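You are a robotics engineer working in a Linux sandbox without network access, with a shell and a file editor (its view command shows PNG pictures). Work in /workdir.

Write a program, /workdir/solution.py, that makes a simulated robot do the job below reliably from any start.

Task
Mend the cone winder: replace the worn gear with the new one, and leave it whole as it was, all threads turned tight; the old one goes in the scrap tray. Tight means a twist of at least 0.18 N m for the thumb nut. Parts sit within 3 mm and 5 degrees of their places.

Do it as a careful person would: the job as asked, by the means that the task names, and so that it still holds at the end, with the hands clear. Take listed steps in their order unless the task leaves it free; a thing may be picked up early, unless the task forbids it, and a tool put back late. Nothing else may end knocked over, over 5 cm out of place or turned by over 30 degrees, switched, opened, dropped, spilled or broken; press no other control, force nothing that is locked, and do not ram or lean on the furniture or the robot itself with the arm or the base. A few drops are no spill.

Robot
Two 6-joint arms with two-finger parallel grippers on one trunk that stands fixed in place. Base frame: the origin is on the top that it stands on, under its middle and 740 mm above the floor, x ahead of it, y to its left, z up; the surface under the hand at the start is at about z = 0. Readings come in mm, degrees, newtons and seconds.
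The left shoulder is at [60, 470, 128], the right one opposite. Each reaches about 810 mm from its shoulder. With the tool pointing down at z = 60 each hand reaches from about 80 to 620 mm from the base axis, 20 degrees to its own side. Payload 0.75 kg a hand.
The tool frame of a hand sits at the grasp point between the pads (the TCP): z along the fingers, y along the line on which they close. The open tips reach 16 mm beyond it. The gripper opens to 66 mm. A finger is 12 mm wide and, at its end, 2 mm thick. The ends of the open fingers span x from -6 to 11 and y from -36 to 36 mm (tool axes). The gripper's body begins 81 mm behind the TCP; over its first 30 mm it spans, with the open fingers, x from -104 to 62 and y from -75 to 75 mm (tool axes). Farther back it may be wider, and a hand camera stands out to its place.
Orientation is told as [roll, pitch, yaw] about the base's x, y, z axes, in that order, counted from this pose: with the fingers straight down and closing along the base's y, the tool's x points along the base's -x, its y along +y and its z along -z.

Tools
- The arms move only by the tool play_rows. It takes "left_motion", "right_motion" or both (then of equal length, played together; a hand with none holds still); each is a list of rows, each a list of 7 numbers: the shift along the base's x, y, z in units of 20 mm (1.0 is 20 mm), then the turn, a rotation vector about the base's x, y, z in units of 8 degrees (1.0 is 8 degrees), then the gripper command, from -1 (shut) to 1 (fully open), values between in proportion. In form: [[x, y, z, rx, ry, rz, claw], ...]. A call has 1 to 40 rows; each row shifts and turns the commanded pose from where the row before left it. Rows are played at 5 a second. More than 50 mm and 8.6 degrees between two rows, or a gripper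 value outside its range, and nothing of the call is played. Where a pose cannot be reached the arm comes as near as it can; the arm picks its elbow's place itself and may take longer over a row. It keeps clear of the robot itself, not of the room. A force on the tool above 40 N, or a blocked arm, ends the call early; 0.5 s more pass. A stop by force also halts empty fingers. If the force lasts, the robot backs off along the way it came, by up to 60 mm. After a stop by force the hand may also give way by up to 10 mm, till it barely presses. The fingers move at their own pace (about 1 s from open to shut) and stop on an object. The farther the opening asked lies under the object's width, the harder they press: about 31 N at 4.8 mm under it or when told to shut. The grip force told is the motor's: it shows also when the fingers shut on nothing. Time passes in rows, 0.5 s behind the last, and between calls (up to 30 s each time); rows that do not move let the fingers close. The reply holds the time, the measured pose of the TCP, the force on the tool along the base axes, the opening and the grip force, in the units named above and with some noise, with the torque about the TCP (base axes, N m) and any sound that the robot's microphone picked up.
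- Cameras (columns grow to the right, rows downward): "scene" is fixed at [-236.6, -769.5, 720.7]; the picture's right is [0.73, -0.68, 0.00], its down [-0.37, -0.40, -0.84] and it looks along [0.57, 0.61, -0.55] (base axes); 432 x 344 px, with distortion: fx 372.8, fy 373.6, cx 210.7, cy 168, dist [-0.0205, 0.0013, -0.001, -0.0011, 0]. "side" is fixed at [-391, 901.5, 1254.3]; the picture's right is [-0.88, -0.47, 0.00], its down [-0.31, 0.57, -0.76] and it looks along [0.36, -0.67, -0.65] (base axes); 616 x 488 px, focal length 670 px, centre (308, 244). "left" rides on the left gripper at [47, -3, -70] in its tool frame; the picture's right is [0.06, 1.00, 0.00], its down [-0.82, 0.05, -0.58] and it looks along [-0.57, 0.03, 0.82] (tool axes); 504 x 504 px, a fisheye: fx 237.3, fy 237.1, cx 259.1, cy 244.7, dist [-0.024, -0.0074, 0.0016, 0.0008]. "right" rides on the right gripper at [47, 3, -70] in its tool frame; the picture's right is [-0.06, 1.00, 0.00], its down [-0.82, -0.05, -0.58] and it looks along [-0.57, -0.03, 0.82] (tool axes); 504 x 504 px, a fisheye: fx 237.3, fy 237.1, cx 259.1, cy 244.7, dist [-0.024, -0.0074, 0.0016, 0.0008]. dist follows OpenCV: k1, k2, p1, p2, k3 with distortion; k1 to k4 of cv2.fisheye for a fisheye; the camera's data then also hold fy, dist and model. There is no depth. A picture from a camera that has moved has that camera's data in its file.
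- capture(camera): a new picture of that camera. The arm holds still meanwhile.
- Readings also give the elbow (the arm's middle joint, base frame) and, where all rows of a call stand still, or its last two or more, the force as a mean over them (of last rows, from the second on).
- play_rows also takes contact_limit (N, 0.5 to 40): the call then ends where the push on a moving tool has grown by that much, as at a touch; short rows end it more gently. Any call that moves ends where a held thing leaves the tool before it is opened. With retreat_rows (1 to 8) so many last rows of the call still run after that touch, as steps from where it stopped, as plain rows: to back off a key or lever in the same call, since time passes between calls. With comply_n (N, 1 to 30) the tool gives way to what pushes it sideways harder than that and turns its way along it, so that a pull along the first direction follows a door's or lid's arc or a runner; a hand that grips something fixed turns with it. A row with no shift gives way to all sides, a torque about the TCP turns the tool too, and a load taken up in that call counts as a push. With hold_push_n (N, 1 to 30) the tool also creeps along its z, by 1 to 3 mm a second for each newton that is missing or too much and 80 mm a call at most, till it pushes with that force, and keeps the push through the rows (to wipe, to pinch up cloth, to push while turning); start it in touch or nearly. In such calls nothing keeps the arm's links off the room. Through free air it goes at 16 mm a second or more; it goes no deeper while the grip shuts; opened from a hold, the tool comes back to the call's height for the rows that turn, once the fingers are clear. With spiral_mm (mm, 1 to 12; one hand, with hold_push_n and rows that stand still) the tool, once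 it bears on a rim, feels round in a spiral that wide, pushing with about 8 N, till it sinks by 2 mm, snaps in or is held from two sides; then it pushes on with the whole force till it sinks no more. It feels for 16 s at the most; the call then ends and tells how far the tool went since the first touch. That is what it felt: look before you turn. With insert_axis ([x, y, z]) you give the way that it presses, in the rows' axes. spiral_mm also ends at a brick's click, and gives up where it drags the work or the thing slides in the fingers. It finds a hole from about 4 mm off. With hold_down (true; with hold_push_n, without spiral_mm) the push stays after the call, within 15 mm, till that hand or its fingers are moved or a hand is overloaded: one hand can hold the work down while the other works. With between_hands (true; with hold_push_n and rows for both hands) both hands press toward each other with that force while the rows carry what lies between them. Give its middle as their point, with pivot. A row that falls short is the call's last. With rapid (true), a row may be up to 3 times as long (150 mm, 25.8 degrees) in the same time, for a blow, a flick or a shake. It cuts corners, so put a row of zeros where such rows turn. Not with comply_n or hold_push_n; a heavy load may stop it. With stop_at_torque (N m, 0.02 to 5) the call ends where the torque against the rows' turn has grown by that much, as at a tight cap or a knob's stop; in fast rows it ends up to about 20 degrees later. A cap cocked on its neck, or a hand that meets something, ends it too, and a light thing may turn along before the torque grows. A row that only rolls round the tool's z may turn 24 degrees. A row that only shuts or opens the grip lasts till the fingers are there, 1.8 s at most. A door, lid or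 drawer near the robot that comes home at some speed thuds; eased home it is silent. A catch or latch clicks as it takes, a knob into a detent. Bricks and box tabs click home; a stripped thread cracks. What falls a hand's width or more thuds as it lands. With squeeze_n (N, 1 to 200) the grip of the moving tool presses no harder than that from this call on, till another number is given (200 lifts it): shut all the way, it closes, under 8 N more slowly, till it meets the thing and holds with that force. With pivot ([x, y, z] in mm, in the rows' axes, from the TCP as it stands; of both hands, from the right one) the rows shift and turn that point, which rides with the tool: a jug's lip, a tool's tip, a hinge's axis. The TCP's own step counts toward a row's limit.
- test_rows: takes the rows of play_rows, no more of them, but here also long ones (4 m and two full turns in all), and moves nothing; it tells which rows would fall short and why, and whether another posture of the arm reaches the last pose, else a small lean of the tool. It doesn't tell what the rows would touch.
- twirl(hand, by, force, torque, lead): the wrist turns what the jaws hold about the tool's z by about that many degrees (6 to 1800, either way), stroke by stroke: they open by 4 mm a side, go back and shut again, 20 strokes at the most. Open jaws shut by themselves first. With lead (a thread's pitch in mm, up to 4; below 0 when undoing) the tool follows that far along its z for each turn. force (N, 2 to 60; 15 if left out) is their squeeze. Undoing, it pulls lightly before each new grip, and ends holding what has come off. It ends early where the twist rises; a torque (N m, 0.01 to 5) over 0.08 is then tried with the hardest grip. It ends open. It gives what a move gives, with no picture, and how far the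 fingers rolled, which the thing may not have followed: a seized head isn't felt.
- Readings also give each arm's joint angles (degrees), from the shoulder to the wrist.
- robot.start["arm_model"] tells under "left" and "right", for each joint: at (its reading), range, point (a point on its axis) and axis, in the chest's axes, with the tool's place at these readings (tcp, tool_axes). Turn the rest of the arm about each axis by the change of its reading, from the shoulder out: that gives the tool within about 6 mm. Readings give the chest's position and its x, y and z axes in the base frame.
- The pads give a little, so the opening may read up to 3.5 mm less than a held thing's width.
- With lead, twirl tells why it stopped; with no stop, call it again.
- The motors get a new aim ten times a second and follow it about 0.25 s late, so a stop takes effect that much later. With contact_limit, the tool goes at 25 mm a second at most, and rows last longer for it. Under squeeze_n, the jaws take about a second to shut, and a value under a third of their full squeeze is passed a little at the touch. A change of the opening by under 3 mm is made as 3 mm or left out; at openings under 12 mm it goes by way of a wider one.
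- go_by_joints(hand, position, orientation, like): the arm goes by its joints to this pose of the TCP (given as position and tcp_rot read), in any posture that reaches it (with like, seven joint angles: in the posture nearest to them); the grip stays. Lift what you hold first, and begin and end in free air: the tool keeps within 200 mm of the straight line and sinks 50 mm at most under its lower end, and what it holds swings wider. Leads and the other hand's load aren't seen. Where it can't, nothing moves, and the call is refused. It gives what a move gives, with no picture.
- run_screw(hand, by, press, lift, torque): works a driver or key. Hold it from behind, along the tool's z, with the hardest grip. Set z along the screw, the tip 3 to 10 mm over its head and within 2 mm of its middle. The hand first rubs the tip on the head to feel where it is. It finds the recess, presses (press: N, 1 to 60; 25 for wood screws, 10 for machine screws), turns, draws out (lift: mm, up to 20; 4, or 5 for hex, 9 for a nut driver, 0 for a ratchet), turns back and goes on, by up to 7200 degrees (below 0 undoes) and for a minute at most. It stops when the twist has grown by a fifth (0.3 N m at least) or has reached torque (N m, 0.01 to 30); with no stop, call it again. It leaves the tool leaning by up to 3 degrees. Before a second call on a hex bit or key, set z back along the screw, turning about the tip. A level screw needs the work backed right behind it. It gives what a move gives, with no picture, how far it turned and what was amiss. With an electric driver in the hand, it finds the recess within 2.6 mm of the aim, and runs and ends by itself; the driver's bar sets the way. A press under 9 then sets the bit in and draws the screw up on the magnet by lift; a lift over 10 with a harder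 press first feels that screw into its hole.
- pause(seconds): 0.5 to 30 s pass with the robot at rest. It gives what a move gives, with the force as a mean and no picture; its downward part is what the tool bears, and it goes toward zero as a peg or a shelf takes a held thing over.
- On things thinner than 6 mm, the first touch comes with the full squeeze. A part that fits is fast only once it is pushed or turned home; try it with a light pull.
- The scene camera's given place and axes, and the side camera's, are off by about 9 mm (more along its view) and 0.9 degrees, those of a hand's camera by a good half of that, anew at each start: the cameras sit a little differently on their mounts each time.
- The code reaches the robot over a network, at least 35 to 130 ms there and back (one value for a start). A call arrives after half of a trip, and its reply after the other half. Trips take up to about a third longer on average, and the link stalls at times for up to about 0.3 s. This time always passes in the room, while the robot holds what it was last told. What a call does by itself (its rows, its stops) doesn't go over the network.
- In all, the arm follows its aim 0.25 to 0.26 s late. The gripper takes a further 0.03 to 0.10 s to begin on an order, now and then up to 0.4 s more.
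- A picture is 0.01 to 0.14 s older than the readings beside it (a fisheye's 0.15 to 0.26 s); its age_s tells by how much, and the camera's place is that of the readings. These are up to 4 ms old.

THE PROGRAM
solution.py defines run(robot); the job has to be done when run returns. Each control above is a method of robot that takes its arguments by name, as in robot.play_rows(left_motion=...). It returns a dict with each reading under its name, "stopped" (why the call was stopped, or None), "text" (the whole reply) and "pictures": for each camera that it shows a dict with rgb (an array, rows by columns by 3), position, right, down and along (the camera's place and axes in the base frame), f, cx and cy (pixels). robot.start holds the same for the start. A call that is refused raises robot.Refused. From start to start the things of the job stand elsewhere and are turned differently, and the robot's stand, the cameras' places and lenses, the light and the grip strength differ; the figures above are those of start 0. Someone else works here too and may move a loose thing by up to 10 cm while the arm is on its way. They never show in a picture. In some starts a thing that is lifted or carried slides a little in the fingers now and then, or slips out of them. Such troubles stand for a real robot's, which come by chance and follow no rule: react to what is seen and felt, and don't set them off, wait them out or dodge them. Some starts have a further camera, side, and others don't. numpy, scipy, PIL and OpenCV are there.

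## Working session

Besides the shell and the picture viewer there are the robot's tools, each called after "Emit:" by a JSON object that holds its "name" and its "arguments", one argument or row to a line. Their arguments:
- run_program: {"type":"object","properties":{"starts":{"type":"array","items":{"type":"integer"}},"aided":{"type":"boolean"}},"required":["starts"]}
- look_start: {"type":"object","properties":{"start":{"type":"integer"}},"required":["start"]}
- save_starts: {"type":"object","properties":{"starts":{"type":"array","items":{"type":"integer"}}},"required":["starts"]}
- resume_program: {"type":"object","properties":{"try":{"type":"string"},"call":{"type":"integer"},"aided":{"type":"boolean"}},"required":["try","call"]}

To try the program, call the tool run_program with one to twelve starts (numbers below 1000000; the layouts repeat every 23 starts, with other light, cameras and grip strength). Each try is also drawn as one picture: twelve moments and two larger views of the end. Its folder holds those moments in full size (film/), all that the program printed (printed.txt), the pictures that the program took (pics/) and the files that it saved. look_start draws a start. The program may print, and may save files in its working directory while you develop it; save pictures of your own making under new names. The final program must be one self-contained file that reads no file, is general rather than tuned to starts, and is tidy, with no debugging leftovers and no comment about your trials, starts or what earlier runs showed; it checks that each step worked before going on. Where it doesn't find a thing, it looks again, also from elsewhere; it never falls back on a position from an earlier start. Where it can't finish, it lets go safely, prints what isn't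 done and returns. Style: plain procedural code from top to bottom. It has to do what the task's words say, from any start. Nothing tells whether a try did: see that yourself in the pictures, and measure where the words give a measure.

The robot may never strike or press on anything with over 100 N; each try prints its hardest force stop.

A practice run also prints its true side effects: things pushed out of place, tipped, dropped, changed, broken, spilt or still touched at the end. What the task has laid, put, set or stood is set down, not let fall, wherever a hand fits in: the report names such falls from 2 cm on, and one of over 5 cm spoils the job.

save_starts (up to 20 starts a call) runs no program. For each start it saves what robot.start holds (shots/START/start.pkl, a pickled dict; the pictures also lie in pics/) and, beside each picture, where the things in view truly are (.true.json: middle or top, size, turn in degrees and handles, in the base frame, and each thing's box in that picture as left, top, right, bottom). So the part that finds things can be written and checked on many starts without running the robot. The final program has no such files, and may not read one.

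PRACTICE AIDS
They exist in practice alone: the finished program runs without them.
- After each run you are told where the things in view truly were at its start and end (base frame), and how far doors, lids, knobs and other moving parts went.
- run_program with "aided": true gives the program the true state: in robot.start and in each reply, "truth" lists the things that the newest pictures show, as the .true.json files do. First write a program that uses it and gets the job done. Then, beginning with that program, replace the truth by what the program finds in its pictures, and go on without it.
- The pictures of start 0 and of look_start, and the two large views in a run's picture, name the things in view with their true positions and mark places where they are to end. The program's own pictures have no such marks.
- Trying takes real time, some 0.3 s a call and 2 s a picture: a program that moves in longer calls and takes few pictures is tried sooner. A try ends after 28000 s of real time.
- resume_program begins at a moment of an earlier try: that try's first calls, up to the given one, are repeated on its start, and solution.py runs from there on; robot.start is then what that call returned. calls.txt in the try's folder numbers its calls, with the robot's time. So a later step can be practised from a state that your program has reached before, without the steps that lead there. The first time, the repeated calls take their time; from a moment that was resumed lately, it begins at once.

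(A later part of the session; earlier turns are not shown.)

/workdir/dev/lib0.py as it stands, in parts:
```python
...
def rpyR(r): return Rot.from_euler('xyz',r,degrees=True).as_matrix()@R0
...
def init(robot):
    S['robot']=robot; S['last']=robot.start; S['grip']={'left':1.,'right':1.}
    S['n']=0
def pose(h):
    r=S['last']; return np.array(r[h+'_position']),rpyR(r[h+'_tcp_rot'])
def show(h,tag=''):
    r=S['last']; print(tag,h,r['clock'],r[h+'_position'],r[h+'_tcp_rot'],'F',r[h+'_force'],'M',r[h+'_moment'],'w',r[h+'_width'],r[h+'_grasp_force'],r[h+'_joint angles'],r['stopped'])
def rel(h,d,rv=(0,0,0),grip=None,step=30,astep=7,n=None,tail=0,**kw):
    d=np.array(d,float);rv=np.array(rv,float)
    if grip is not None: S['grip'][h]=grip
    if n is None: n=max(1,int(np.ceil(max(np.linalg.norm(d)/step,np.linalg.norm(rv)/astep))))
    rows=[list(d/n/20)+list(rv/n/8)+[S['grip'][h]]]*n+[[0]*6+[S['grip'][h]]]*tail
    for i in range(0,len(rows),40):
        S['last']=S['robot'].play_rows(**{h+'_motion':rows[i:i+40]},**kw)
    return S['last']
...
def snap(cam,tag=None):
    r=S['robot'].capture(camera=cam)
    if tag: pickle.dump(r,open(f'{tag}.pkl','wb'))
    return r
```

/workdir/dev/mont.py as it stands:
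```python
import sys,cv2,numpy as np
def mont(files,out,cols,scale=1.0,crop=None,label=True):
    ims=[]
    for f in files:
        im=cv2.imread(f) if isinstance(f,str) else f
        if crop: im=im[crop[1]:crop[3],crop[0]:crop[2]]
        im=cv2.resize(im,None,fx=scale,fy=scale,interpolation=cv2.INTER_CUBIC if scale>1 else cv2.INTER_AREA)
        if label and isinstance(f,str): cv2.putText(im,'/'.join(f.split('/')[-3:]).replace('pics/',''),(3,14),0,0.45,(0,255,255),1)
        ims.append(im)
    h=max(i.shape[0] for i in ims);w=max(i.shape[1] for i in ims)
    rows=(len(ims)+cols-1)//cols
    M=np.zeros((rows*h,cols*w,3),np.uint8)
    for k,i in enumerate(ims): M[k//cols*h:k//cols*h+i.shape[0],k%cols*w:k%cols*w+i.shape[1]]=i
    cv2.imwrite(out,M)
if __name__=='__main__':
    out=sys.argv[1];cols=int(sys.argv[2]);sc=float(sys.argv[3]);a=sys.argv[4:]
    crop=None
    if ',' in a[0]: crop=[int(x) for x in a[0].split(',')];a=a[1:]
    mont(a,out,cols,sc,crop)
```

View /workdir/v/a.png

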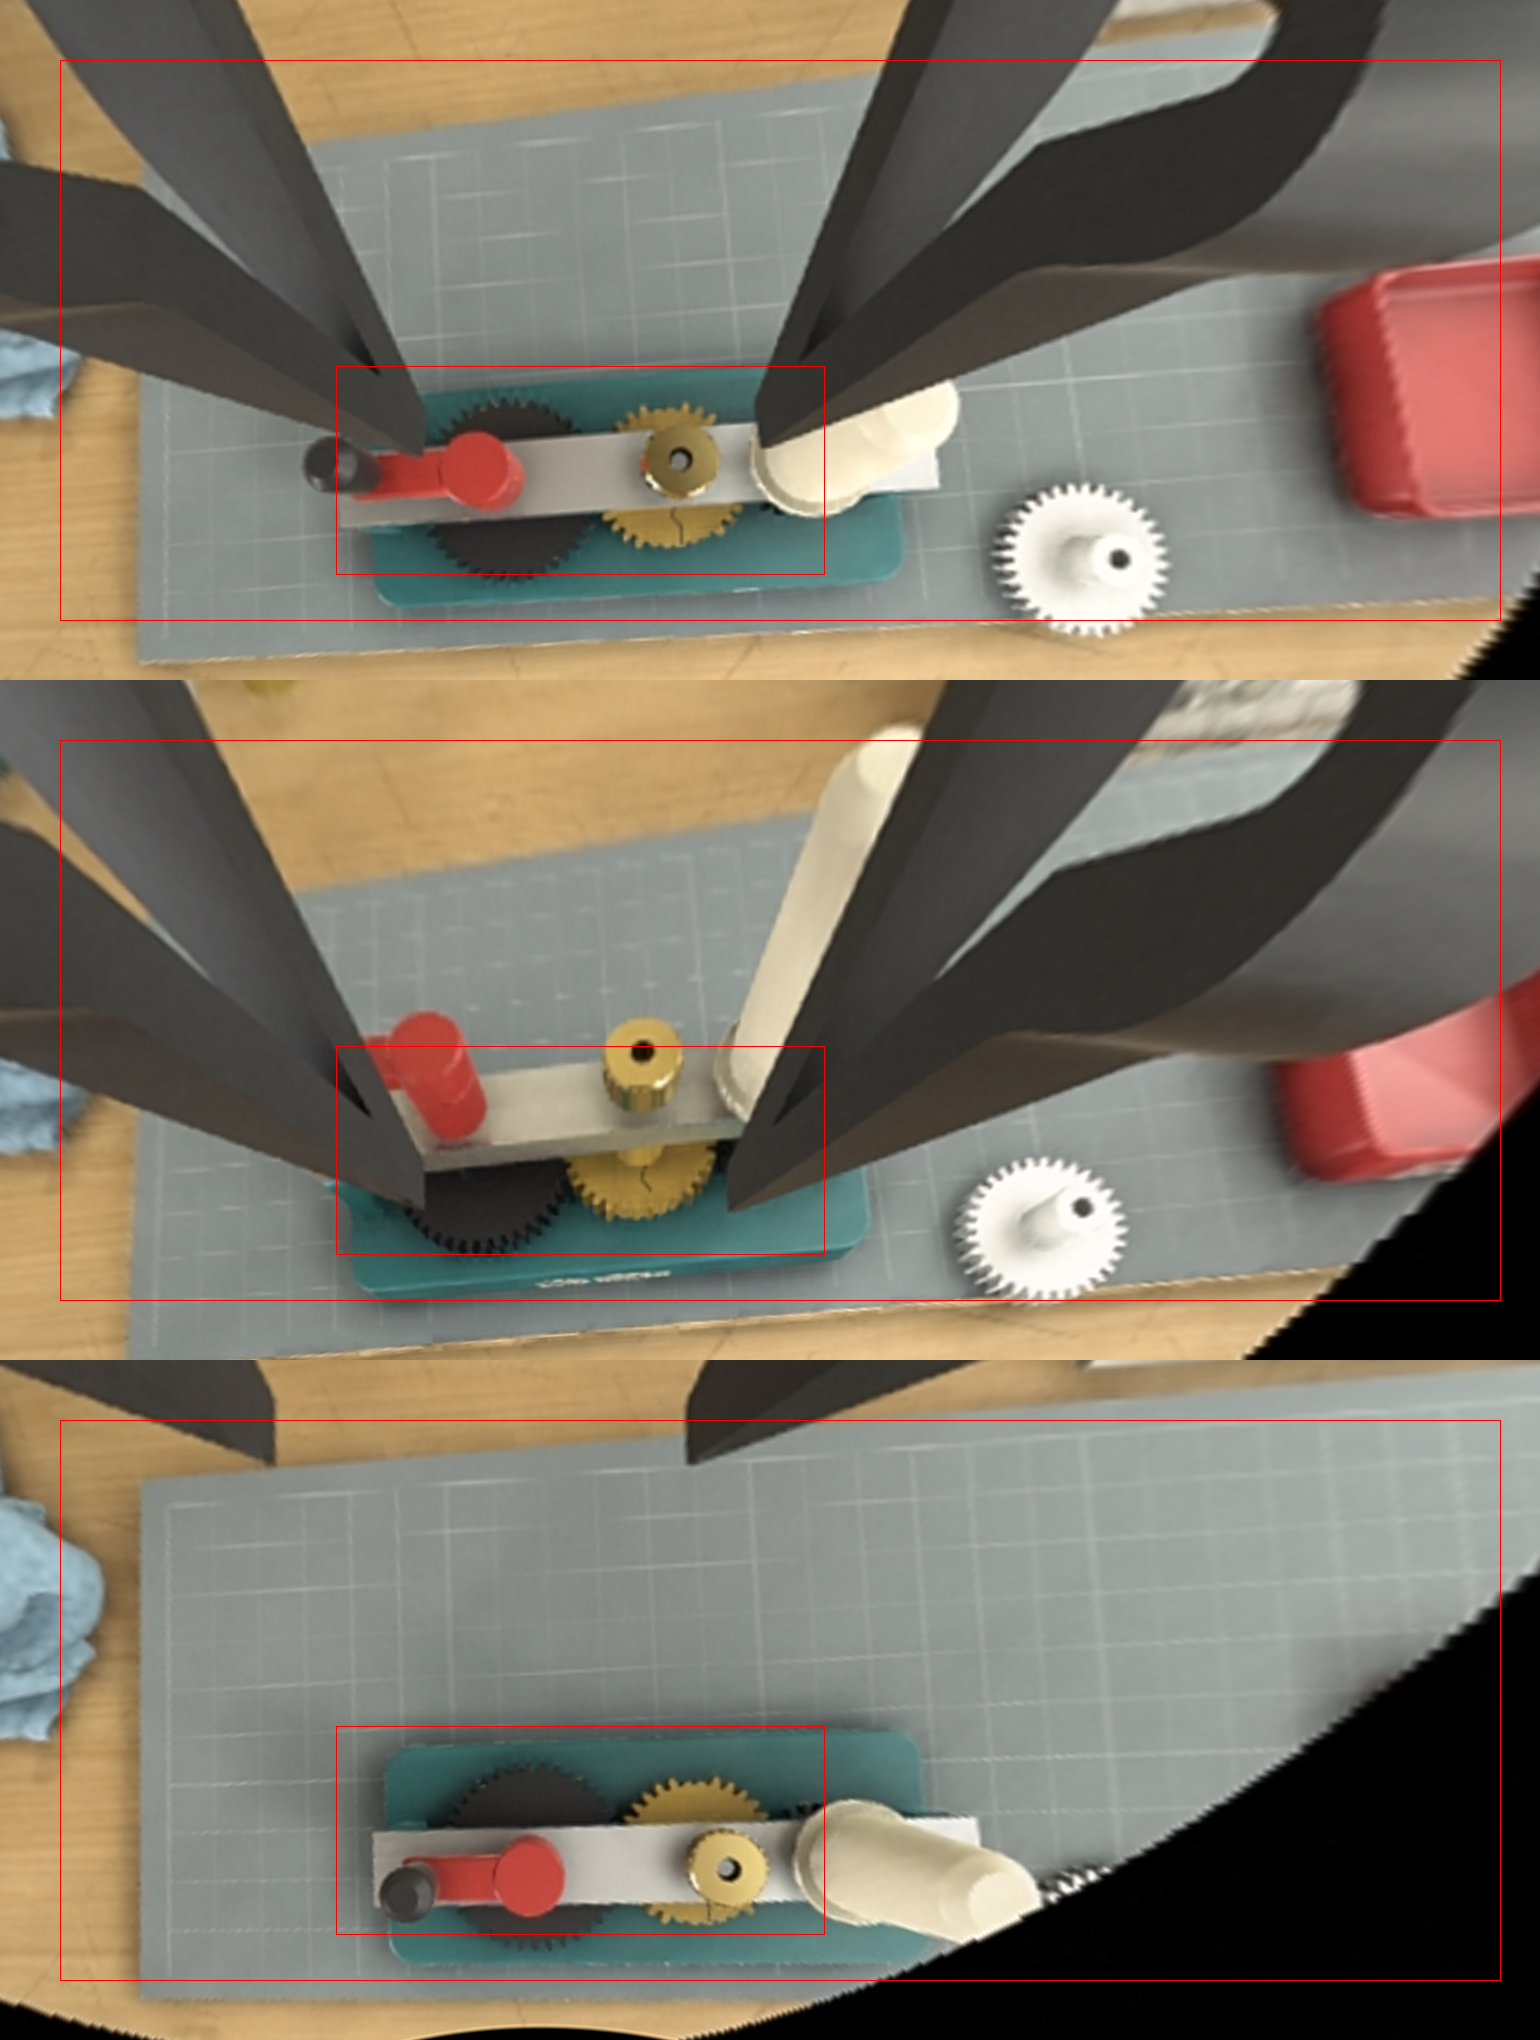

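View /workdir/v/b.png

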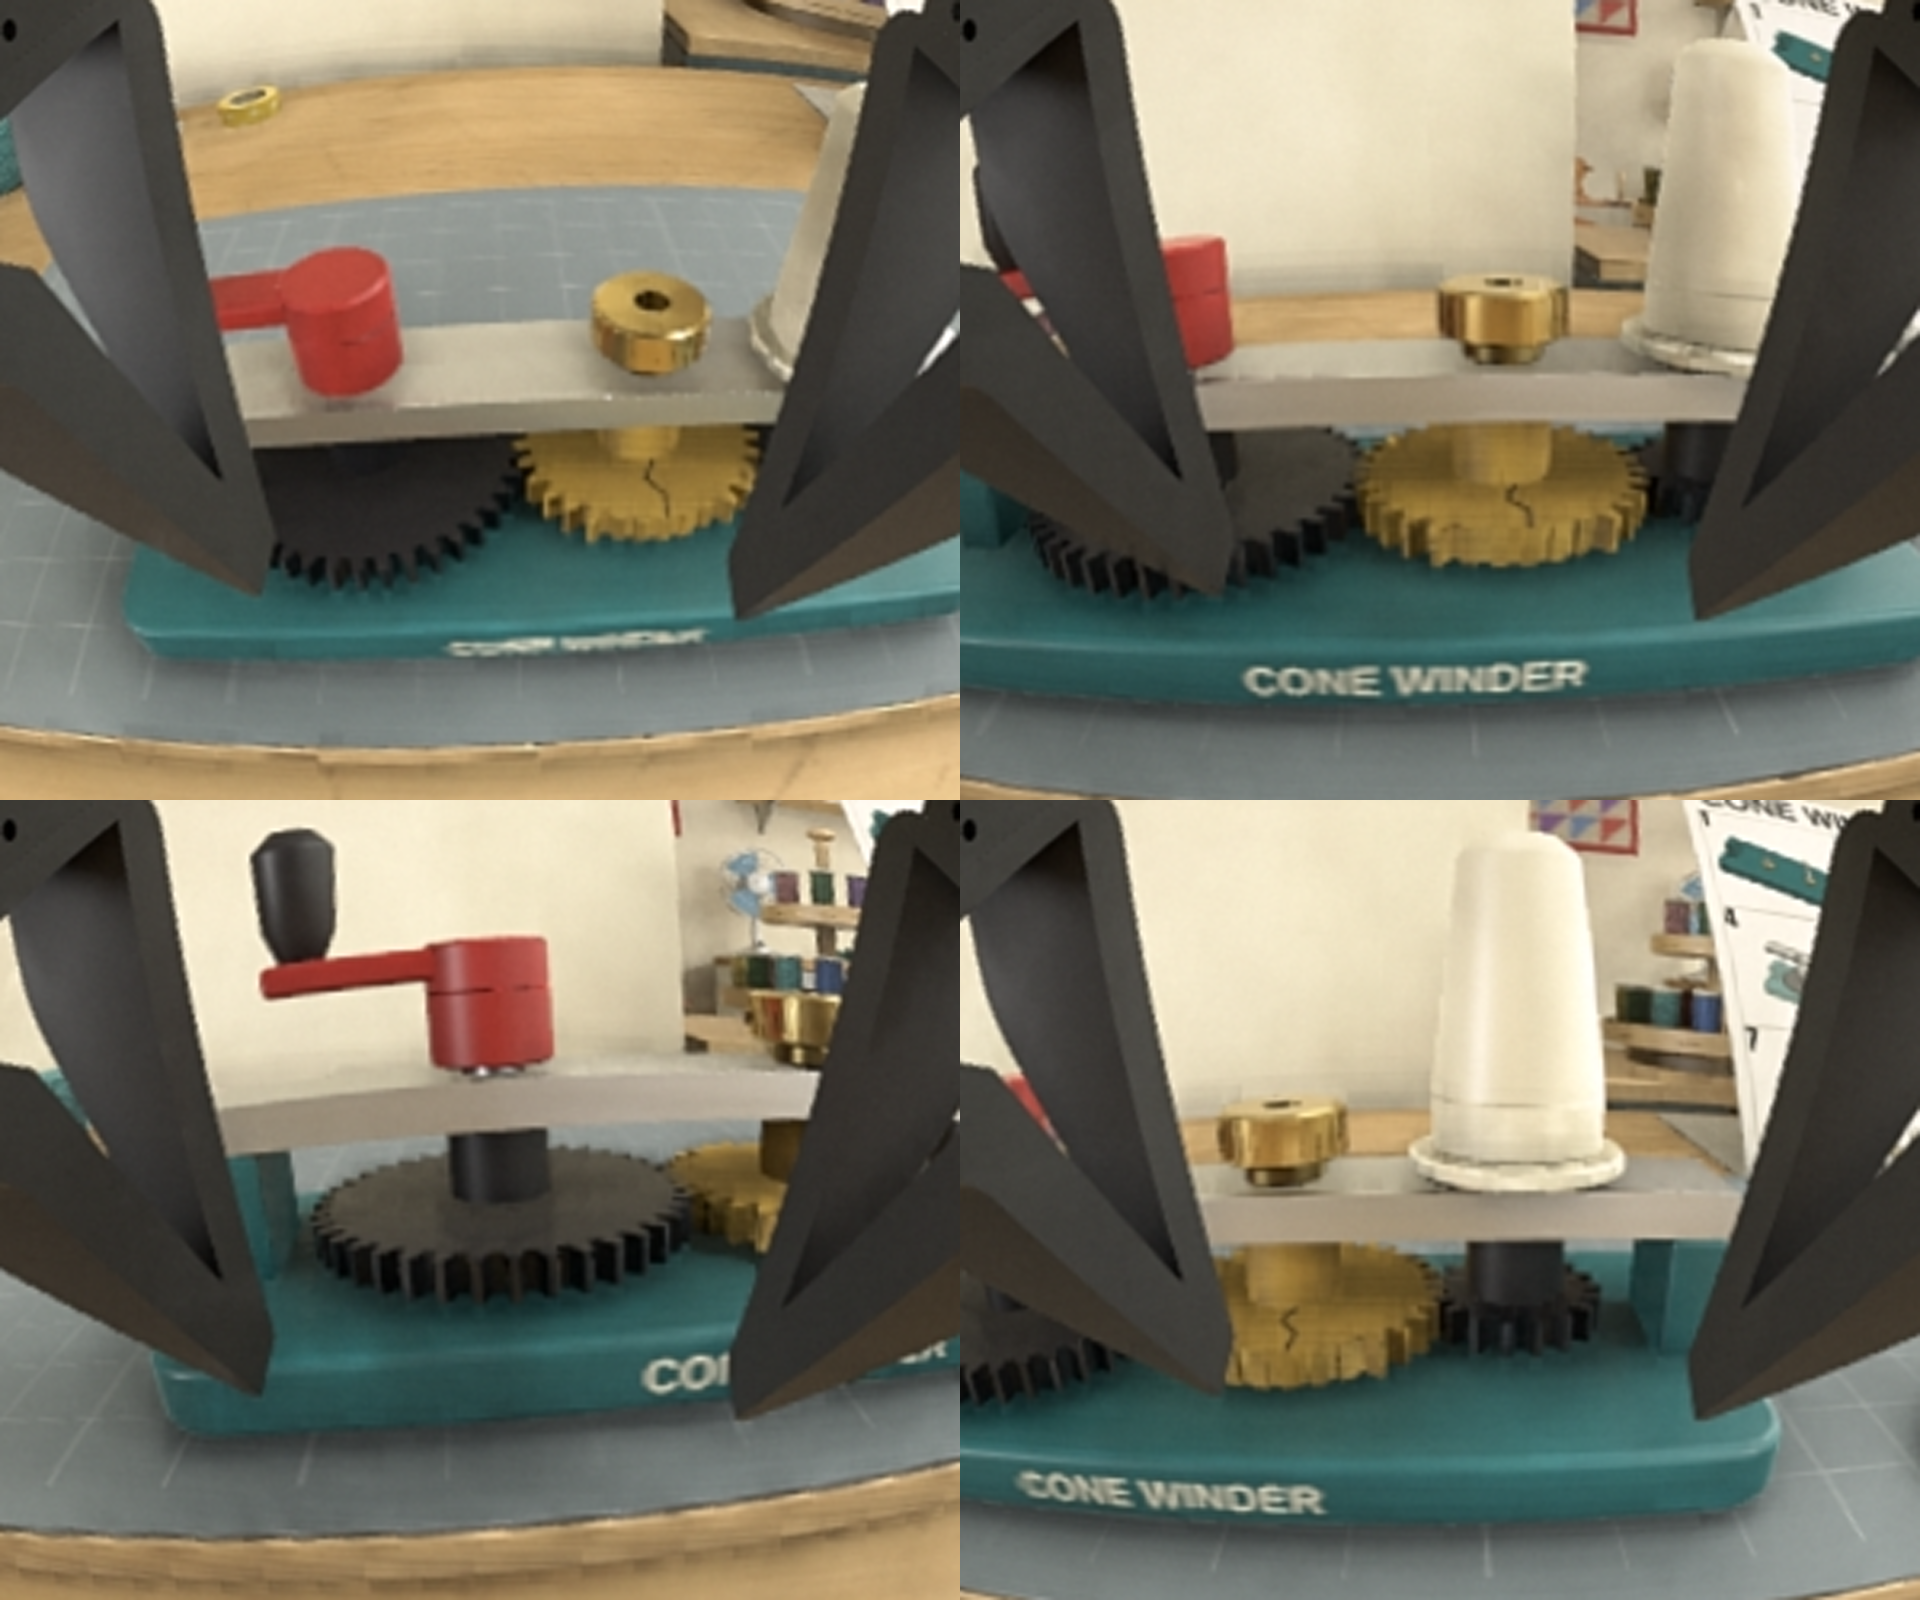

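```bash
cd /workdir
cat > dev/p1_vision.py <<'E'
import cv2
import numpy as np
from scipy.spatial.transform import Rotation

# ---------------------------------------------------------------- poses (4 x 4, mm and degrees)

X, Y, Z = np.eye(3)


def pose(shift=(0, 0, 0), turn=(0, 0, 0)):
    T = np.eye(4)
    T[:3, :3] = Rotation.from_rotvec(np.array(turn, float), degrees=True).as_matrix()
    T[:3, 3] = shift
    return T


def inv(T):
    return np.linalg.inv(T)


def apply(T, points):
    return np.asarray(points, float) @ T[:3, :3].T + T[:3, 3]


def turn_of(T):
    return Rotation.from_matrix(T[:3, :3]).as_rotvec(degrees=True)


def gap(A, B):
    """The shift and the turn, in the common frame's axes, that take pose A to pose B."""
    return np.r_[B[:3, 3] - A[:3, 3], turn_of(B @ inv(A))]


def moved(T, step):
    """Pose T shifted by step[:3] and turned about its own origin by step[3:], in the outer frame's axes."""
    out = pose(turn=step[3:]) @ T if len(step) > 3 else T.copy()
    out[:3, 3] = T[:3, 3] + step[:3]
    return out


def size(v):
    return float(np.linalg.norm(v))


def unit(v):
    return v / (np.linalg.norm(v, axis=-1, keepdims=True) + 1e-12)


# ---------------------------------------------------------------- the fisheye cameras


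def camera_pose(pic):
    T = np.eye(4)
    u, _, v = np.linalg.svd(np.stack([pic["right"], pic["down"], pic["along"]], 1))
    T[:3, :3], T[:3, 3] = u @ v, pic["position"]
    return T


def lens(pic, angle):
    k, a = pic["dist"], angle * angle
    return 1 + a * (k[0] + a * (k[1] + a * (k[2] + a * k[3])))


def project(pic, points):
    off = np.hypot(points[..., 0], points[..., 1]) + 1e-9
    angle = np.arctan2(off, points[..., 2])
    scale = angle * lens(pic, angle) / off
    return points[..., :2] * scale[..., None] * [pic["f"], pic["fy"]] + [pic["cx"], pic["cy"]]


def rays(pic, pixels):
    flat = (np.asarray(pixels, float) - [pic["cx"], pic["cy"]]) / [pic["f"], pic["fy"]]
    off = np.linalg.norm(flat, axis=-1) + 1e-9
    angle = off
    for _ in range(5):
        angle = off / lens(pic, angle)
    return np.concatenate([flat * (np.sin(angle) / off)[..., None], np.cos(angle)[..., None]], -1)


def in_view(pic, pixels, margin=8):
    rows, cols = pic["rgb"].shape[:2]
    u, v = pixels[..., 0], pixels[..., 1]
    inside = (u > margin) & (v > margin) & (u < cols - margin) & (v < rows - margin)
    return inside & (np.hypot(u - pic["cx"], v - pic["cy"]) < 252 - margin)


def sample(image, pixels):
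    pixels = np.ascontiguousarray(pixels, np.float32)
    return cv2.remap(image, pixels[..., 0], pixels[..., 1], cv2.INTER_CUBIC, borderMode=cv2.BORDER_REPLICATE)


# ---------------------------------------------------------------- shapes: every thing is a list of convex solids

PAINTS = {
    "wood": (205, 170, 115), "mat": (135, 146, 150), "teal": (45, 110, 112), "black": (52, 51, 54),
    "yellow": (180, 145, 60), "steel": (185, 182, 178), "brass": (185, 155, 70), "cream": (228, 218, 190),
    "red": (190, 58, 55), "white": (240, 240, 236), "finger": (55, 55, 56), "hole": (40, 38, 36),
}
PAINT_NUMBER = {name: number for number, name in enumerate(PAINTS)}


def solid(paint, rings, step=2.5, trust=1.0):
    """A convex solid through rings of corners (bottom to top, anticlockwise), with points along its edges."""
    V = np.array(rings, float)
    N = np.roll(V, -1, 1)
    side = unit(np.cross(N[1:] - V[:-1], V[1:] - N[:-1]))
    cap = unit(np.cross(V, N).sum(1))
    faces = np.concatenate([np.broadcast_to(-cap[0], V[:1].shape), side, np.broadcast_to(cap[-1], V[:1].shape)])
    start = np.r_[V.reshape(-1, 3), V[:-1].reshape(-1, 3)]
    span = np.r_[(N - V).reshape(-1, 3), (V[1:] - V[:-1]).reshape(-1, 3)]
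    one = np.r_[faces[:-1].reshape(-1, 3), side.reshape(-1, 3)]
    other = np.r_[faces[1:].reshape(-1, 3), np.roll(side, 1, 1).reshape(-1, 3)]
    counts = np.maximum(1, np.round(np.linalg.norm(span, axis=1) / step)).astype(int)
    edge = np.repeat(np.arange(len(span)), counts)
    share = (np.arange(len(edge)) - np.repeat(np.cumsum(counts) - counts, counts) + 0.5) / counts[edge]
    corners = V.reshape(-1, 3)
    normals = np.r_[side.reshape(-1, 3), -cap[:1], cap[-1:]]
    middle = (corners.min(0) + corners.max(0)) / 2
    return {
        "paint": PAINT_NUMBER[paint], "trust": trust, "corners": corners, "normals": normals,
        "offsets": (corners @ normals.T).max(0), "middle": middle,
        "radius": np.linalg.norm(corners - middle, axis=1).max(), "edge": edge, "share": share,
        "points": start[edge] + span[edge] * share[:, None], "along": unit(span)[edge],
        "one": one[edge], "other": other[edge],
    }


def turned(paint, profile, y=0.0, sides=32, **more):
    """A solid of revolution from (radius, height) pairs."""
    a = np.arange(sides) * 2 * np.pi / sides
    return solid(paint, [np.c_[r * np.cos(a), y + r * np.sin(a), np.full(sides, z)] for r, z in profile], **more)


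def slab(paint, middle, half, corner, levels, **more):
    """A block with rounded upright edges; levels are (inset, height) pairs."""
    rings = []
    for inset, z in levels:
        ring = []
        for quarter, signs in enumerate([(1, 1), (-1, 1), (-1, -1), (1, -1)]):
            for a in np.linspace(0, np.pi / 2, 6 if corner > 3 else 2) + quarter * np.pi / 2:
                bend = max(corner - inset, 0.05)
                xy = np.array(signs) * (np.array(half) - inset - bend) + bend * np.array([np.cos(a), np.sin(a)])
                ring.append([*(xy + middle), z])
        rings.append(ring)
    return solid(paint, rings, **more)


def cast(scene, directions):
    """For rays from the camera: the distance to the first solid that each meets, its paint and its thing."""
    depth = np.full(len(directions), 1e6)
    paint = np.full(len(directions), PAINT_NUMBER["wood"])
    thing = np.full(len(directions), -1)
    for number, (solids, T) in enumerate(scene):
        eye, local = inv(T)[:3, 3], directions @ T[:3, :3]
        for s in solids:
            to = s["middle"] - eye
            near = np.flatnonzero((local @ to) ** 2 >= to @ to - s["radius"] ** 2)
            if not len(near):
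                continue
            slope = local[near] @ s["normals"].T
            reach = (s["offsets"] - s["normals"] @ eye) / np.where(np.abs(slope) < 1e-9, 1e-9, slope)
            enter = np.where(slope < 0, reach, 0).max(1)
            leave = np.where(slope >= 0, reach, 1e6).min(1)
            hit = (enter < leave) & (enter > 0) & (enter < depth[near])
            depth[near[hit]], paint[near[hit]], thing[near[hit]] = enter[hit], s["paint"], number
    return depth, paint, thing


# ---------------------------------------------------------------- fitting shapes to the edges in a picture


def tones(rgb):
    """Colours as brightness and two hue contrasts, on a scale where shading counts little."""
    c = np.log(np.maximum(np.asarray(rgb, np.float32), 0) + 12)
    r, g, b = c[..., 0], c[..., 1], c[..., 2]
    return np.stack([0.45 * (r + g + b) / 3, r - g, 0.8 * (g - b)], -1)


PAINT_TONES = tones(list(PAINTS.values()))


def outline(pic, scene, which, clear=2.5):
    """Points on the visible outline of one thing of the scene, with the change of colour expected across it."""
    solids, T = scene[which]
    eye = inv(T)[:3, 3]
    parts = []
    for number, s in enumerate(solids):
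        if s["trust"] > 0:
            sight = eye - s["points"]
            rim = np.flatnonzero(((sight * s["one"]).sum(1) > 0) != ((sight * s["other"]).sum(1) > 0))
            parts.append(np.c_[s["points"][rim], s["along"][rim], (s["one"] + s["other"])[rim],
                               np.tile([s["paint"], s["trust"], number], (len(rim), 1)), rim])
    table = np.concatenate(parts)
    table = table[in_view(pic, project(pic, apply(T, table[:, :3])))]
    seen = apply(T, table[:, :3])
    pixels = project(pic, seen)
    way = unit(project(pic, apply(T, table[:, :3] + 0.1 * table[:, 3:6])) - pixels)
    normal = np.c_[way[:, 1], -way[:, 0]]
    outward = project(pic, apply(T, table[:, :3] + 0.1 * table[:, 6:9])) - pixels
    normal *= np.sign((outward * normal).sum(1))[:, None]
    probes = pixels + np.array([-clear, -0.5, 0.5, clear])[:, None, None] * normal
    depth, paint, thing = [a.reshape(4, -1) for a in cast(scene, rays(pic, probes).reshape(-1, 3))]
    far = np.linalg.norm(seen, axis=1)
    change = PAINT_TONES[paint[2]] - PAINT_TONES[paint[1]]
    good = (thing[1] == which) & (paint[1] == table[:, 9]) & (paint[0] == paint[1]) & (paint[2] == paint[3])
    good &= (depth[2] > far - 3) & (np.linalg.norm(change, axis=1) > 0.07)
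    return {"points": table[good, :3], "pixels": pixels[good], "normal": normal[good], "change": change[good],
            "trust": table[good, 10], "source": table[good, 11:].astype(int)}


def find_edges(pic, line, reach):
    """How far along its normal each outline point finds the expected edge, and how clear that edge is (0 to 1)."""
    steps = np.arange(-reach - 3, reach + 3.01, 0.5)
    profile = sample(pic["image"], line["pixels"][:, None] + steps[None, :, None] * line["normal"][:, None])
    strength = np.linalg.norm(line["change"], axis=1)
    tone = tones(profile)
    jump = (tone[:, 7:-3] + tone[:, 8:-2] - tone[:, 3:-7] - tone[:, 2:-8])[:, 1:-1] / 2
    along = (jump * unit(line["change"])[:, None]).sum(2)
    score = (along - 0.4 * np.sqrt(np.maximum((jump ** 2).sum(2) - along ** 2, 0))) / strength[:, None]
    best = (score * np.exp(-0.3 * (steps[6:-6] / reach) ** 2)).argmax(1)
    row = np.arange(len(best))
    clarity = np.clip(score[row, best] / 0.45, 0, 1) * (best > 0) * (best < score.shape[1] - 1)
    window = profile[row[:, None], best[:, None] + np.arange(13)]
    across = window[:, 9:11].mean(1) - window[:, 2:4].mean(1)
    grey = across.mean(1, keepdims=True)
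    level = (window * (across - 0.6 * grey)[:, None]).sum(2)
    slope = np.maximum(level[:, 2:] - level[:, :-2], 0)[:, 1:-1]
    weight = np.maximum(slope - 0.5 * slope.max(1, keepdims=True), 0) + 1e-9
    offset = steps[best + 6] + (weight * np.linspace(-2, 2, 9)).sum(1) / weight.sum(1)
    return offset, np.where(clarity > 0.25, clarity, 0)


def fit(pic, scene, which, spread, reaches=(6, 3, 2), about=(0, 0, 0)):
    """Moves one thing of the scene till its outline lies on the picture's edges.

    spread is how far (mm and degrees, in its own axes, turning about the point given) it may be off.
    Returns its pose in the camera's frame, the number of outline points that fit and their share of all.
    """
    scene = list(scene)
    solids, first = scene[which]
    pivot, stiff = pose(about), np.diag(1 / np.array(spread, float) ** 2)
    T, fitting = first, np.zeros(1, bool)
    for reach in reaches:
        scene[which] = (solids, T)
        line = outline(pic, scene, which)
        if len(line["points"]) < 8:
            return first, 0, 0.0
        offset, clarity = find_edges(pic, line, reach)
        goal = line["pixels"] + offset[:, None] * line["normal"]
        for tolerance in np.maximum(reach * np.array([0.6, 0.4, 0.25, 0.15, 0.15]), 0.5):
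            tries = [T] + [T @ pivot @ pose(e[:3], e[3:]) @ inv(pivot) for e in 0.01 * np.eye(6)]
            misses = np.array([((project(pic, apply(t, line["points"])) - goal) * line["normal"]).sum(1) for t in tries])
            miss, J = misses[0], (misses[1:] - misses[0]).T / 0.01
            weight = line["trust"] * clarity / (1 + (miss / tolerance) ** 2) ** 1.5 / (4 * tolerance) ** 2
            drift = gap(np.eye(4), inv(first @ pivot) @ T @ pivot)
            step = np.linalg.solve(J.T @ (J * weight[:, None]) + stiff, -J.T @ (weight * miss) - stiff @ drift)
            T = T @ pivot @ pose(step[:3], step[3:]) @ inv(pivot)
        fitting = (np.abs(miss + J @ step) < 1.0) & (clarity > 0)
    return T, int(fitting.sum()), float(fitting.mean())
E
cat > dev/dv.py <<'E'
import sys,json,os
sys.path.insert(0,'/workdir/dev')
exec(open('/workdir/dev/p1_vision.py').read())
np.set_printoptions(precision=2,suppress=True,linewidth=170)
def load(path):
    path=path[:-4] if path.endswith('.png') else path
    d=json.load(open(path+'.json'))
    for k in ('position','right','down','along','dist'):
        if k in d: d[k]=np.array(d[k],float)
    d['rgb']=cv2.imread(path+'.png')[:,:,::-1].copy(); d['image']=d['rgb'].astype(np.float32); d['name']=path
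    return d
def draw(pic,scene,whiches,sc=3,crop=None,edges=True,allrim=False):
    im=cv2.resize(pic['rgb'][:,:,::-1],None,fx=sc,fy=sc,interpolation=cv2.INTER_CUBIC)
    def pt(p): return tuple(int(round(x)) for x in (np.array(p)+0.5)*sc-0.5)
    for w in whiches:
        if allrim:
            solids,T=scene[w]; eye=inv(T)[:3,3]
            for s in solids:
                sight=eye-s['points']; rim=((sight*s['one']).sum(1)>0)!=((sight*s['other']).sum(1)>0)
                for p in project(pic,apply(T,s['points'][rim])): cv2.circle(im,pt(p),1,(255,0,255),-1)
            continue
        L=outline(pic,scene,w)
        if not len(L['points']): continue
        o,c=find_edges(pic,L,2)
        for p,n,oo,cc in zip(L['pixels'],L['normal'],o,c):
            col=(0,255,0) if cc>0 and abs(oo)<0.5 else (0,200,255) if cc>0 and abs(oo)<1 else (0,0,255) if cc>0 else (255,0,255)
            cv2.circle(im,pt(p),1,col,-1)
    if crop: im=im[int(crop[1]*sc):int(crop[3]*sc),int(crop[0]*sc):int(crop[2]*sc)]
    cv2.putText(im,pic.get('name','')[-22:],(3,14),0,0.5,(0,255,255),1)
    return im
def grid(ims,cols,out):
    h=max(i.shape[0] for i in ims);w=max(i.shape[1] for i in ims); rows=(len(ims)+cols-1)//cols
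    M=np.zeros((rows*h,cols*w,3),np.uint8)
    for k,i in enumerate(ims): M[k//cols*h:k//cols*h+i.shape[0],k%cols*w:k%cols*w+i.shape[1]]=i
    cv2.imwrite(out,M)
E
cat > dev/e2.py <<'E'
CMD={}
def go(h,p,rpy,grip=None,**kw):
    if h not in CMD: CMD[h]=pose(h)
    p0,Rc=CMD[h]; R=rpyR(rpy)
    CMD[h]=(np.array(p,float),R)
    return rel(h,np.array(p)-p0,Rot.from_matrix(R@Rc.T).as_rotvec(degrees=True),grip=grip,tail=2,**kw)
def run(robot):
    init(robot)
    for h,s in (('left',1),('right',-1)):
        go(h,(300,s*230,230),(0,0,0))
    for h,s in (('left',1),('right',-1)):
        y=200 if h=='left' else -170
        go(h,(370,y,200),(0,0,0))
        for g in (1,0.5,0,-0.5,-1,0,1):
            go(h,(370,y,70),(0,10,0),grip=g); rel(h,(0,0,0),n=4); show(h,'grip %s'%g); snap(h)
        go(h,(370,y,200),(0,0,0))
        for p,r in [((255,10,185),(0,0,0)),((255,10,185),(0,0,30)),((255,10,185),(0,0,60)),((255,10,185),(0,0,90)),((255,10,185),(0,0,0)),((255,10,185),(0,0,-45)),((255,10,185),(0,0,-90)),((255,10,185),(0,0,0)),((300,60,190),(0,10,0)),((300,-40,190),(0,10,0)),((210,10,185),(0,0,0))]:
            go(h,p,r); show(h,'view'); snap(h)
        go(h,(300,s*230,230),(0,0,0))
E
cat dev/lib0.py dev/e2.py > solution.py
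```

```text
(no output)
```

Emit:
{"name": "run_program", "arguments": {
  "starts": [0,5]
}}

```text
start 0: the program ran to its end; ended at 116 s after 94 calls; force stops 0; side effects: none; picture: runs/004_start0/film.png
truly, at the start (base frame, mm): drive gear middle [255.0, 82.0, 58.0], turned -90.0 degrees; spindle gear middle [255.0, -40.0, 58.0], turned -90.0 degrees; new gear middle [208.0, -172.0, 23.0], turned -121.0 degrees; bridge plate middle [255.0, 30.0, 62.0], turned -90.0 degrees; thumb nut middle [255.0, 10.0, 75.0], turned -90.0 degrees; winding head middle [255.0, -40.0, 104.0], turned -90.0 degrees; winder crank middle [255.0, 99.0, 96.0], turned -90.0 degrees; worn gear middle [255.0, 10.0, 44.0], turned -84.0 degrees; scrap tray top [270.0, -340.0, 15.0], turned -90.0 degrees; cone winder base middle [255.0, 30.0, 44.0], turned -90.0 degrees; cone winder project board middle [320.0, -70.0, 6.0], turned -90.0 degrees; scrap tray middle [270.0, -340.0, 22.0], turned -90.0 degrees; cone winder leaflet middle [574.0, -405.0, 133.0], turned -90.0 degrees; paper tape roll middle [650.0, 220.0, 8.0], turned -90.0 degrees; blue t-shirt middle [422.0, 421.0, 34.0], its own corners (two of the hem, then the upper outer ends) [[422.0, 352.0, 2.0], [422.0, 409.0, 1.0], [516.0, 450.0, 1.0], [340.0, 362.0, 5.0]], the middle of its top edge [427.0, 512.0, 2.0], 21% lying open; ribbon reel middle [640.0, 315.0, 11.0], turned -20.0 degrees
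truly, at the end (base frame, mm): drive gear middle [255.0, 82.0, 58.0], turned -90.0 degrees; spindle gear middle [255.0, -40.0, 58.0], turned -90.0 degrees; new gear middle [208.0, -172.0, 23.0], turned -121.0 degrees; bridge plate middle [255.0, 30.0, 62.0], turned -90.0 degrees; thumb nut middle [255.0, 10.0, 75.0], turned -90.0 degrees; winding head middle [255.0, -40.0, 104.0], turned -90.0 degrees; winder crank middle [255.0, 99.0, 96.0], turned -90.0 degrees; worn gear middle [255.0, 10.0, 44.0], turned -84.0 degrees; scrap tray top [270.0, -340.0, 15.0], turned -90.0 degrees; scrap tray middle [270.0, -340.0, 22.0], turned -90.0 degrees; blue t-shirt middle [422.0, 421.0, 34.0], its own corners (two of the hem, then the upper outer ends) [[422.0, 352.0, 2.0], [422.0, 409.0, 1.0], [516.0, 450.0, 1.0], [340.0, 362.0, 5.0]], the middle of its top edge [427.0, 512.0, 2.0], 21% lying open; cone winder project board middle [320.0, -70.0, 6.0], turned -90.0 degrees; cone winder base middle [255.0, 30.0, 44.0], turned -90.0 degrees; cone winder leaflet middle [574.0, -405.0, 133.0], turned -90.0 degrees; ribbon reel middle [640.0, 315.0, 11.0], turned -20.0 degrees; paper tape roll middle [650.0, 220.0, 8.0], turned -90.0 degrees
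9.2] None
grip 0 right 71.0 [370.4, -169.2, 75.9] [0.4, 9.4, -0.1] F [0.6, 0.4, 0.9] M [-0.08, 0.06, -0.01] w 33.0 0.0 [41.1, 23.6, 0.0, 87.2, 6.7, 76.2, 39.2] None
grip -0.5 right 74.0 [370.1, -169.6, 74.7] [0.4, 9.4, -0.1] F [1.2, -0.1, 1.7] M [-0.08, 0.06, 0.04] w 17.1 0.1 [41.1, 23.6, 0.0, 87.4, 6.7, 76.0, 39.2] None
grip -1 right 77.0 [370.1, -169.6, 74.6] [0.4, 9.4, -0.1] F [0.6, 0.1, 1.4] M [-0.01, 0.05, 0.01] w 0.0 24.4 [41.1, 23.6, 0.0, 87.4, 6.7, 76.0, 39.2] None
grip 0 right 80.2 [370.1, -169.6, 74.6] [0.4, 9.4, -0.1] F [0.1, 0.1, 1.2] M [-0.03, 0.03, -0.01] w 33.0 0.1 [41.1, 23.6, 0.0, 87.4, 6.7, 76.0, 39.2] None
grip 1 right 83.3 [370.1, -169.6, 74.6] [0.4, 9.4, -0.1] F [0.2, 0.9, 1.7] M [-0.01, -0.01, 0.03] w 66.0 0.1 [41.1, 23.6, 0.0, 87.4, 6.7, 76.0, 39.2] None
view right 88.1 [255.6, 8.9, 183.8] [0.0, -0.2, 0.0] F [-2.8, -7.4, -2.9] M [0.07, -0.01, 0.0] w 66.0 0.0 [67.9, 34.9, 0.0, 46.8, -0.2, 98.2, 67.8] None
view right 90.4 [255.2, 9.0, 184.0] [-0.1, -0.1, 29.8] F [-3.1, -4.5, -1.7] M [-0.01, 0.0, -0.01] w 66.0 0.2 [67.9, 34.9, 0.0, 46.7, -0.1, 98.4, 38.0] None
view right 92.5 [253.9, 10.0, 184.1] [0.6, 0.0, 60.0] F [-0.8, -2.6, -0.2] M [-0.01, -0.03, 0.0] w 66.0 0.1 [67.8, 34.9, 0.0, 46.7, 0.6, 98.4, 7.8] None
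view right 94.7 [253.9, 8.9, 183.9] [1.0, 0.2, 89.9] F [-2.9, -5.0, -1.3] M [0.08, -0.07, -0.02] w 66.0 0.1 [67.6, 35.4, 0.0, 45.9, 0.9, 99.3, -22.2] None
view right 98.4 [256.5, 9.7, 178.6] [-0.3, -0.2, 0.2] F [1.6, 2.7, 1.7] M [-0.06, 0.02, -0.04] w 66.0 0.0 [67.8, 35.3, 0.0, 47.1, -0.2, 97.9, 67.5] None
view right 101.0 [255.6, 8.3, 181.8] [-0.2, -1.1, -44.7] F [-1.1, -5.6, -3.3] M [0.05, -0.06, -0.01] w 66.0 0.0 [68.1, 35.3, 0.0, 46.4, -0.9, 98.9, 112.6] None
view right 103.5 [255.0, 8.9, 184.5] [0.3, -1.8, -89.9] F [-3.7, -7.3, -1.9] M [0.02, -0.06, 0.04] w 66.0 0.1 [68.2, 36.6, 0.0, 43.7, -1.0, 101.2, 157.8] None
view right 107.3 [254.8, 11.2, 168.1] [-1.6, 0.0, -0.3] F [2.1, 7.9, 1.6] M [-0.1, 0.07, -0.04] w 66.0 0.1 [68.2, 36.5, 0.0, 47.0, -0.6, 98.0, 68.4] None
view right 108.5 [270.9, 30.2, 186.7] [0.0, 3.2, -0.2] F [-2.2, -4.0, -0.5] M [-0.04, -0.03, 0.0] w 66.0 0.1 [66.0, 50.6, 0.0, 17.2, 3.2, 113.5, 67.4] None
view right 110.5 [271.1, -69.3, 177.3] [-1.2, 4.3, -0.3] F [2.5, 5.6, 1.9] M [-0.06, 0.07, 0.01] w 66.0 0.0 [60.8, 21.2, 0.0, 70.7, 3.3, 91.3, 60.9] None
view right 112.5 [182.5, -27.1, 179.3] [-0.9, -6.0, 0.1] F [-0.1, -3.2, -1.5] M [-0.07, 0.01, -0.03] w 66.0 0.1 [77.2, 19.9, 0.0, 72.4, -6.0, 87.3, 77.4] None

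start 5: the program ran to its end; ended at 116 s after 94 calls; force stops 0; side effects: none; picture: runs/004_start5/film.png
truly, at the start (base frame, mm): drive gear middle [255.0, 82.0, 58.0], turned -90.0 degrees; spindle gear middle [255.0, -40.0, 58.0], turned -90.0 degrees; new gear middle [240.0, -200.0, 23.0], turned -90.0 degrees; bridge plate middle [255.0, 30.0, 62.0], turned -90.0 degrees; thumb nut middle [255.0, 10.0, 75.0], turned -90.0 degrees; winding head middle [255.0, -40.0, 104.0], turned -90.0 degrees; winder crank middle [255.0, 99.0, 96.0], turned -90.0 degrees; worn gear middle [255.0, 10.0, 44.0], turned -84.0 degrees; scrap tray top [270.0, -340.0, 15.0], turned -90.0 degrees; cone winder base middle [255.0, 30.0, 44.0], turned -90.0 degrees; cone winder project board middle [320.0, -70.0, 6.0], turned -90.0 degrees; scrap tray middle [270.0, -340.0, 22.0], turned -90.0 degrees; cone winder leaflet middle [577.0, -378.0, 133.0], turned -89.0 degrees; blue t-shirt middle [422.0, 421.0, 34.0], its own corners (two of the hem, then the upper outer ends) [[422.0, 352.0, 2.0], [422.0, 409.0, 1.0], [516.0, 450.0, 1.0], [340.0, 362.0, 5.0]], the middle of its top edge [427.0, 512.0, 2.0], 21% lying open; paper tape roll middle [650.0, 220.0, 8.0], turned -90.0 degrees; ribbon reel middle [640.0, 315.0, 11.0], turned -20.0 degrees
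truly, at the end (base frame, mm): drive gear middle [255.0, 82.0, 58.0], turned -90.0 degrees; spindle gear middle [255.0, -40.0, 58.0], turned -90.0 degrees; new gear middle [240.0, -200.0, 23.0], turned -90.0 degrees; bridge plate middle [255.0, 30.0, 62.0], turned -90.0 degrees; thumb nut middle [255.0, 10.0, 75.0], turned -90.0 degrees; winding head middle [255.0, -40.0, 104.0], turned -90.0 degrees; winder crank middle [255.0, 99.0, 96.0], turned -90.0 degrees; worn gear middle [255.0, 10.0, 44.0], turned -84.0 degrees; scrap tray top [270.0, -340.0, 15.0], turned -90.0 degrees; scrap tray middle [270.0, -340.0, 22.0], turned -90.0 degrees; blue t-shirt middle [422.0, 421.0, 34.0], its own corners (two of the hem, then the upper outer ends) [[422.0, 352.0, 2.0], [422.0, 409.0, 1.0], [516.0, 450.0, 1.0], [340.0, 362.0, 5.0]], the middle of its top edge [427.0, 512.0, 2.0], 21% lying open; cone winder project board middle [320.0, -70.0, 6.0], turned -90.0 degrees; cone winder base middle [255.0, 30.0, 44.0], turned -90.0 degrees; cone winder leaflet middle [577.0, -378.0, 133.0], turned -89.0 degrees; ribbon reel middle [640.0, 315.0, 11.0], turned -20.0 degrees; paper tape roll middle [650.0, 220.0, 8.0], turned -90.0 degrees
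.4, 6.9, 75.4, 39.1] None
grip 0 right 71.0 [366.0, -169.9, 72.1] [0.4, 9.6, 0.1] F [0.2, 0.4, 1.2] M [-0.01, 0.08, -0.01] w 33.0 0.1 [41.3, 23.3, 0.0, 88.5, 6.9, 75.4, 39.1] None
grip -0.5 right 74.0 [366.0, -169.9, 72.1] [0.4, 9.6, 0.1] F [-0.2, 0.4, 1.8] M [-0.04, 0.07, -0.02] w 17.1 0.0 [41.3, 23.3, 0.0, 88.5, 6.9, 75.4, 39.1] None
grip -1 right 77.0 [366.0, -169.9, 72.1] [0.4, 9.6, 0.1] F [0.1, 0.2, 1.0] M [-0.03, 0.0, -0.01] w 0.0 26.0 [41.3, 23.3, 0.0, 88.5, 6.9, 75.4, 39.1] None
grip 0 right 80.4 [366.0, -169.9, 72.1] [0.4, 9.6, 0.1] F [-0.1, 0.3, 0.9] M [0.0, 0.03, -0.01] w 33.0 0.1 [41.3, 23.3, 0.0, 88.5, 6.9, 75.4, 39.1] None
grip 1 right 83.6 [366.0, -169.9, 72.1] [0.4, 9.6, 0.1] F [0.2, -0.6, 0.2] M [-0.01, 0.06, -0.03] w 66.1 0.1 [41.3, 23.3, 0.0, 88.5, 6.9, 75.4, 39.1] None
view right 88.4 [254.4, 8.0, 182.1] [-0.2, -0.2, 0.0] F [-3.5, -6.2, -2.7] M [0.09, 0.01, 0.02] w 66.1 0.0 [68.0, 34.6, 0.0, 47.6, -0.2, 97.9, 67.9] None
view right 90.5 [253.5, 8.1, 182.9] [-0.2, 0.2, 29.8] F [-0.2, -2.5, -0.7] M [-0.06, 0.05, 0.01] w 66.1 0.1 [68.0, 34.7, 0.0, 47.3, -0.1, 98.4, 38.1] None
view right 92.7 [253.2, 9.0, 182.0] [0.4, 0.3, 59.7] F [-3.4, -6.8, -2.9] M [0.06, -0.01, 0.0] w 66.1 0.1 [67.9, 34.8, 0.0, 47.2, 0.5, 98.3, 8.2] None
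view right 94.8 [253.3, 10.0, 182.1] [1.0, 0.1, 89.8] F [1.7, 3.0, 1.5] M [-0.05, 0.04, 0.0] w 66.1 0.1 [67.7, 35.4, 0.0, 46.3, 0.8, 98.9, -22.0] None
view right 98.6 [254.7, 9.7, 176.3] [-0.6, 0.2, 0.1] F [1.1, -0.5, -0.5] M [0.04, 0.0, -0.01] w 66.1 0.0 [67.9, 35.4, 0.0, 47.3, 0.0, 97.9, 67.7] None
view right 101.2 [254.6, 7.9, 181.1] [-0.6, -1.1, -44.7] F [-1.6, -6.4, -2.7] M [0.11, -0.02, 0.0] w 66.1 0.1 [68.2, 35.4, 0.0, 46.4, -0.8, 99.1, 112.6] None
view right 103.7 [254.1, 7.6, 182.2] [0.5, -1.5, -89.6] F [-1.1, -5.7, -1.3] M [0.02, -0.01, 0.03] w 66.1 0.0 [68.3, 35.6, 0.0, 45.8, -1.0, 99.7, 157.7] None
view right 107.5 [252.7, 10.4, 168.8] [-1.6, 0.1, -0.1] F [0.6, -0.1, -0.7] M [0.08, -0.05, -0.01] w 66.1 0.0 [68.3, 36.1, 0.0, 47.5, -0.4, 98.0, 68.4] None
view right 108.6 [270.6, 29.5, 181.7] [-0.7, 4.2, 0.1] F [-3.1, -2.7, 0.1] M [0.04, -0.02, 0.01] w 66.1 0.0 [65.8, 52.2, 0.0, 15.1, 3.9, 115.0, 67.2] None
view right 110.6 [272.4, -65.5, 173.5] [-1.6, 5.1, -0.1] F [3.1, 6.0, 2.2] M [-0.1, 0.1, -0.01] w 66.1 0.1 [60.7, 22.6, 0.0, 69.2, 3.7, 92.0, 60.7] None
view right 112.6 [184.8, -21.5, 175.7] [-1.1, -5.7, 0.1] F [-1.0, -3.6, -2.0] M [0.04, 0.05, 0.01] w 66.1 0.1 [76.9, 21.4, 0.0, 70.8, -5.7, 87.7, 77.1] None
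```

```bash
cd /workdir; ls runs/004_start0/pics/*.png | xargs -n1 basename | tr '\n' ' '; python3 - <<'E'
import glob,cv2,numpy as np
f=sorted(glob.glob('runs/004_start0/pics/*_left.png'))[1:8]
ims=[cv2.resize(cv2.imread(x)[170:470,0:504],None,fx=1.9,fy=1.9,interpolation=cv2.INTER_CUBIC) for x in (f[0],f[2],f[3],f[4])]
ims=[(255*(i/255.)**0.7).astype(np.uint8) for i in ims]
cv2.imwrite('v/a.png',np.vstack([np.hstack(ims[:2]),np.hstack(ims[2:])]))
E
```

```text
000_left.png 000_right.png 000_scene.png 000_side.png 007_left.png 011_left.png 014_left.png 018_left.png 021_left.png 025_left.png 028_left.png 032_left.png 034_left.png 037_left.png 039_left.png 042_left.png 044_left.png 047_left.png 049_left.png 052_left.png 054_left.png 056_left.png 063_right.png 066_right.png 070_right.png 073_right.png 077_right.png 080_right.png 084_right.png 087_right.png 090_right.png 092_right.png 094_right.png 097_right.png 099_right.png 101_right.png 104_right.png 106_right.png 109_right.png 111_right.png 
```

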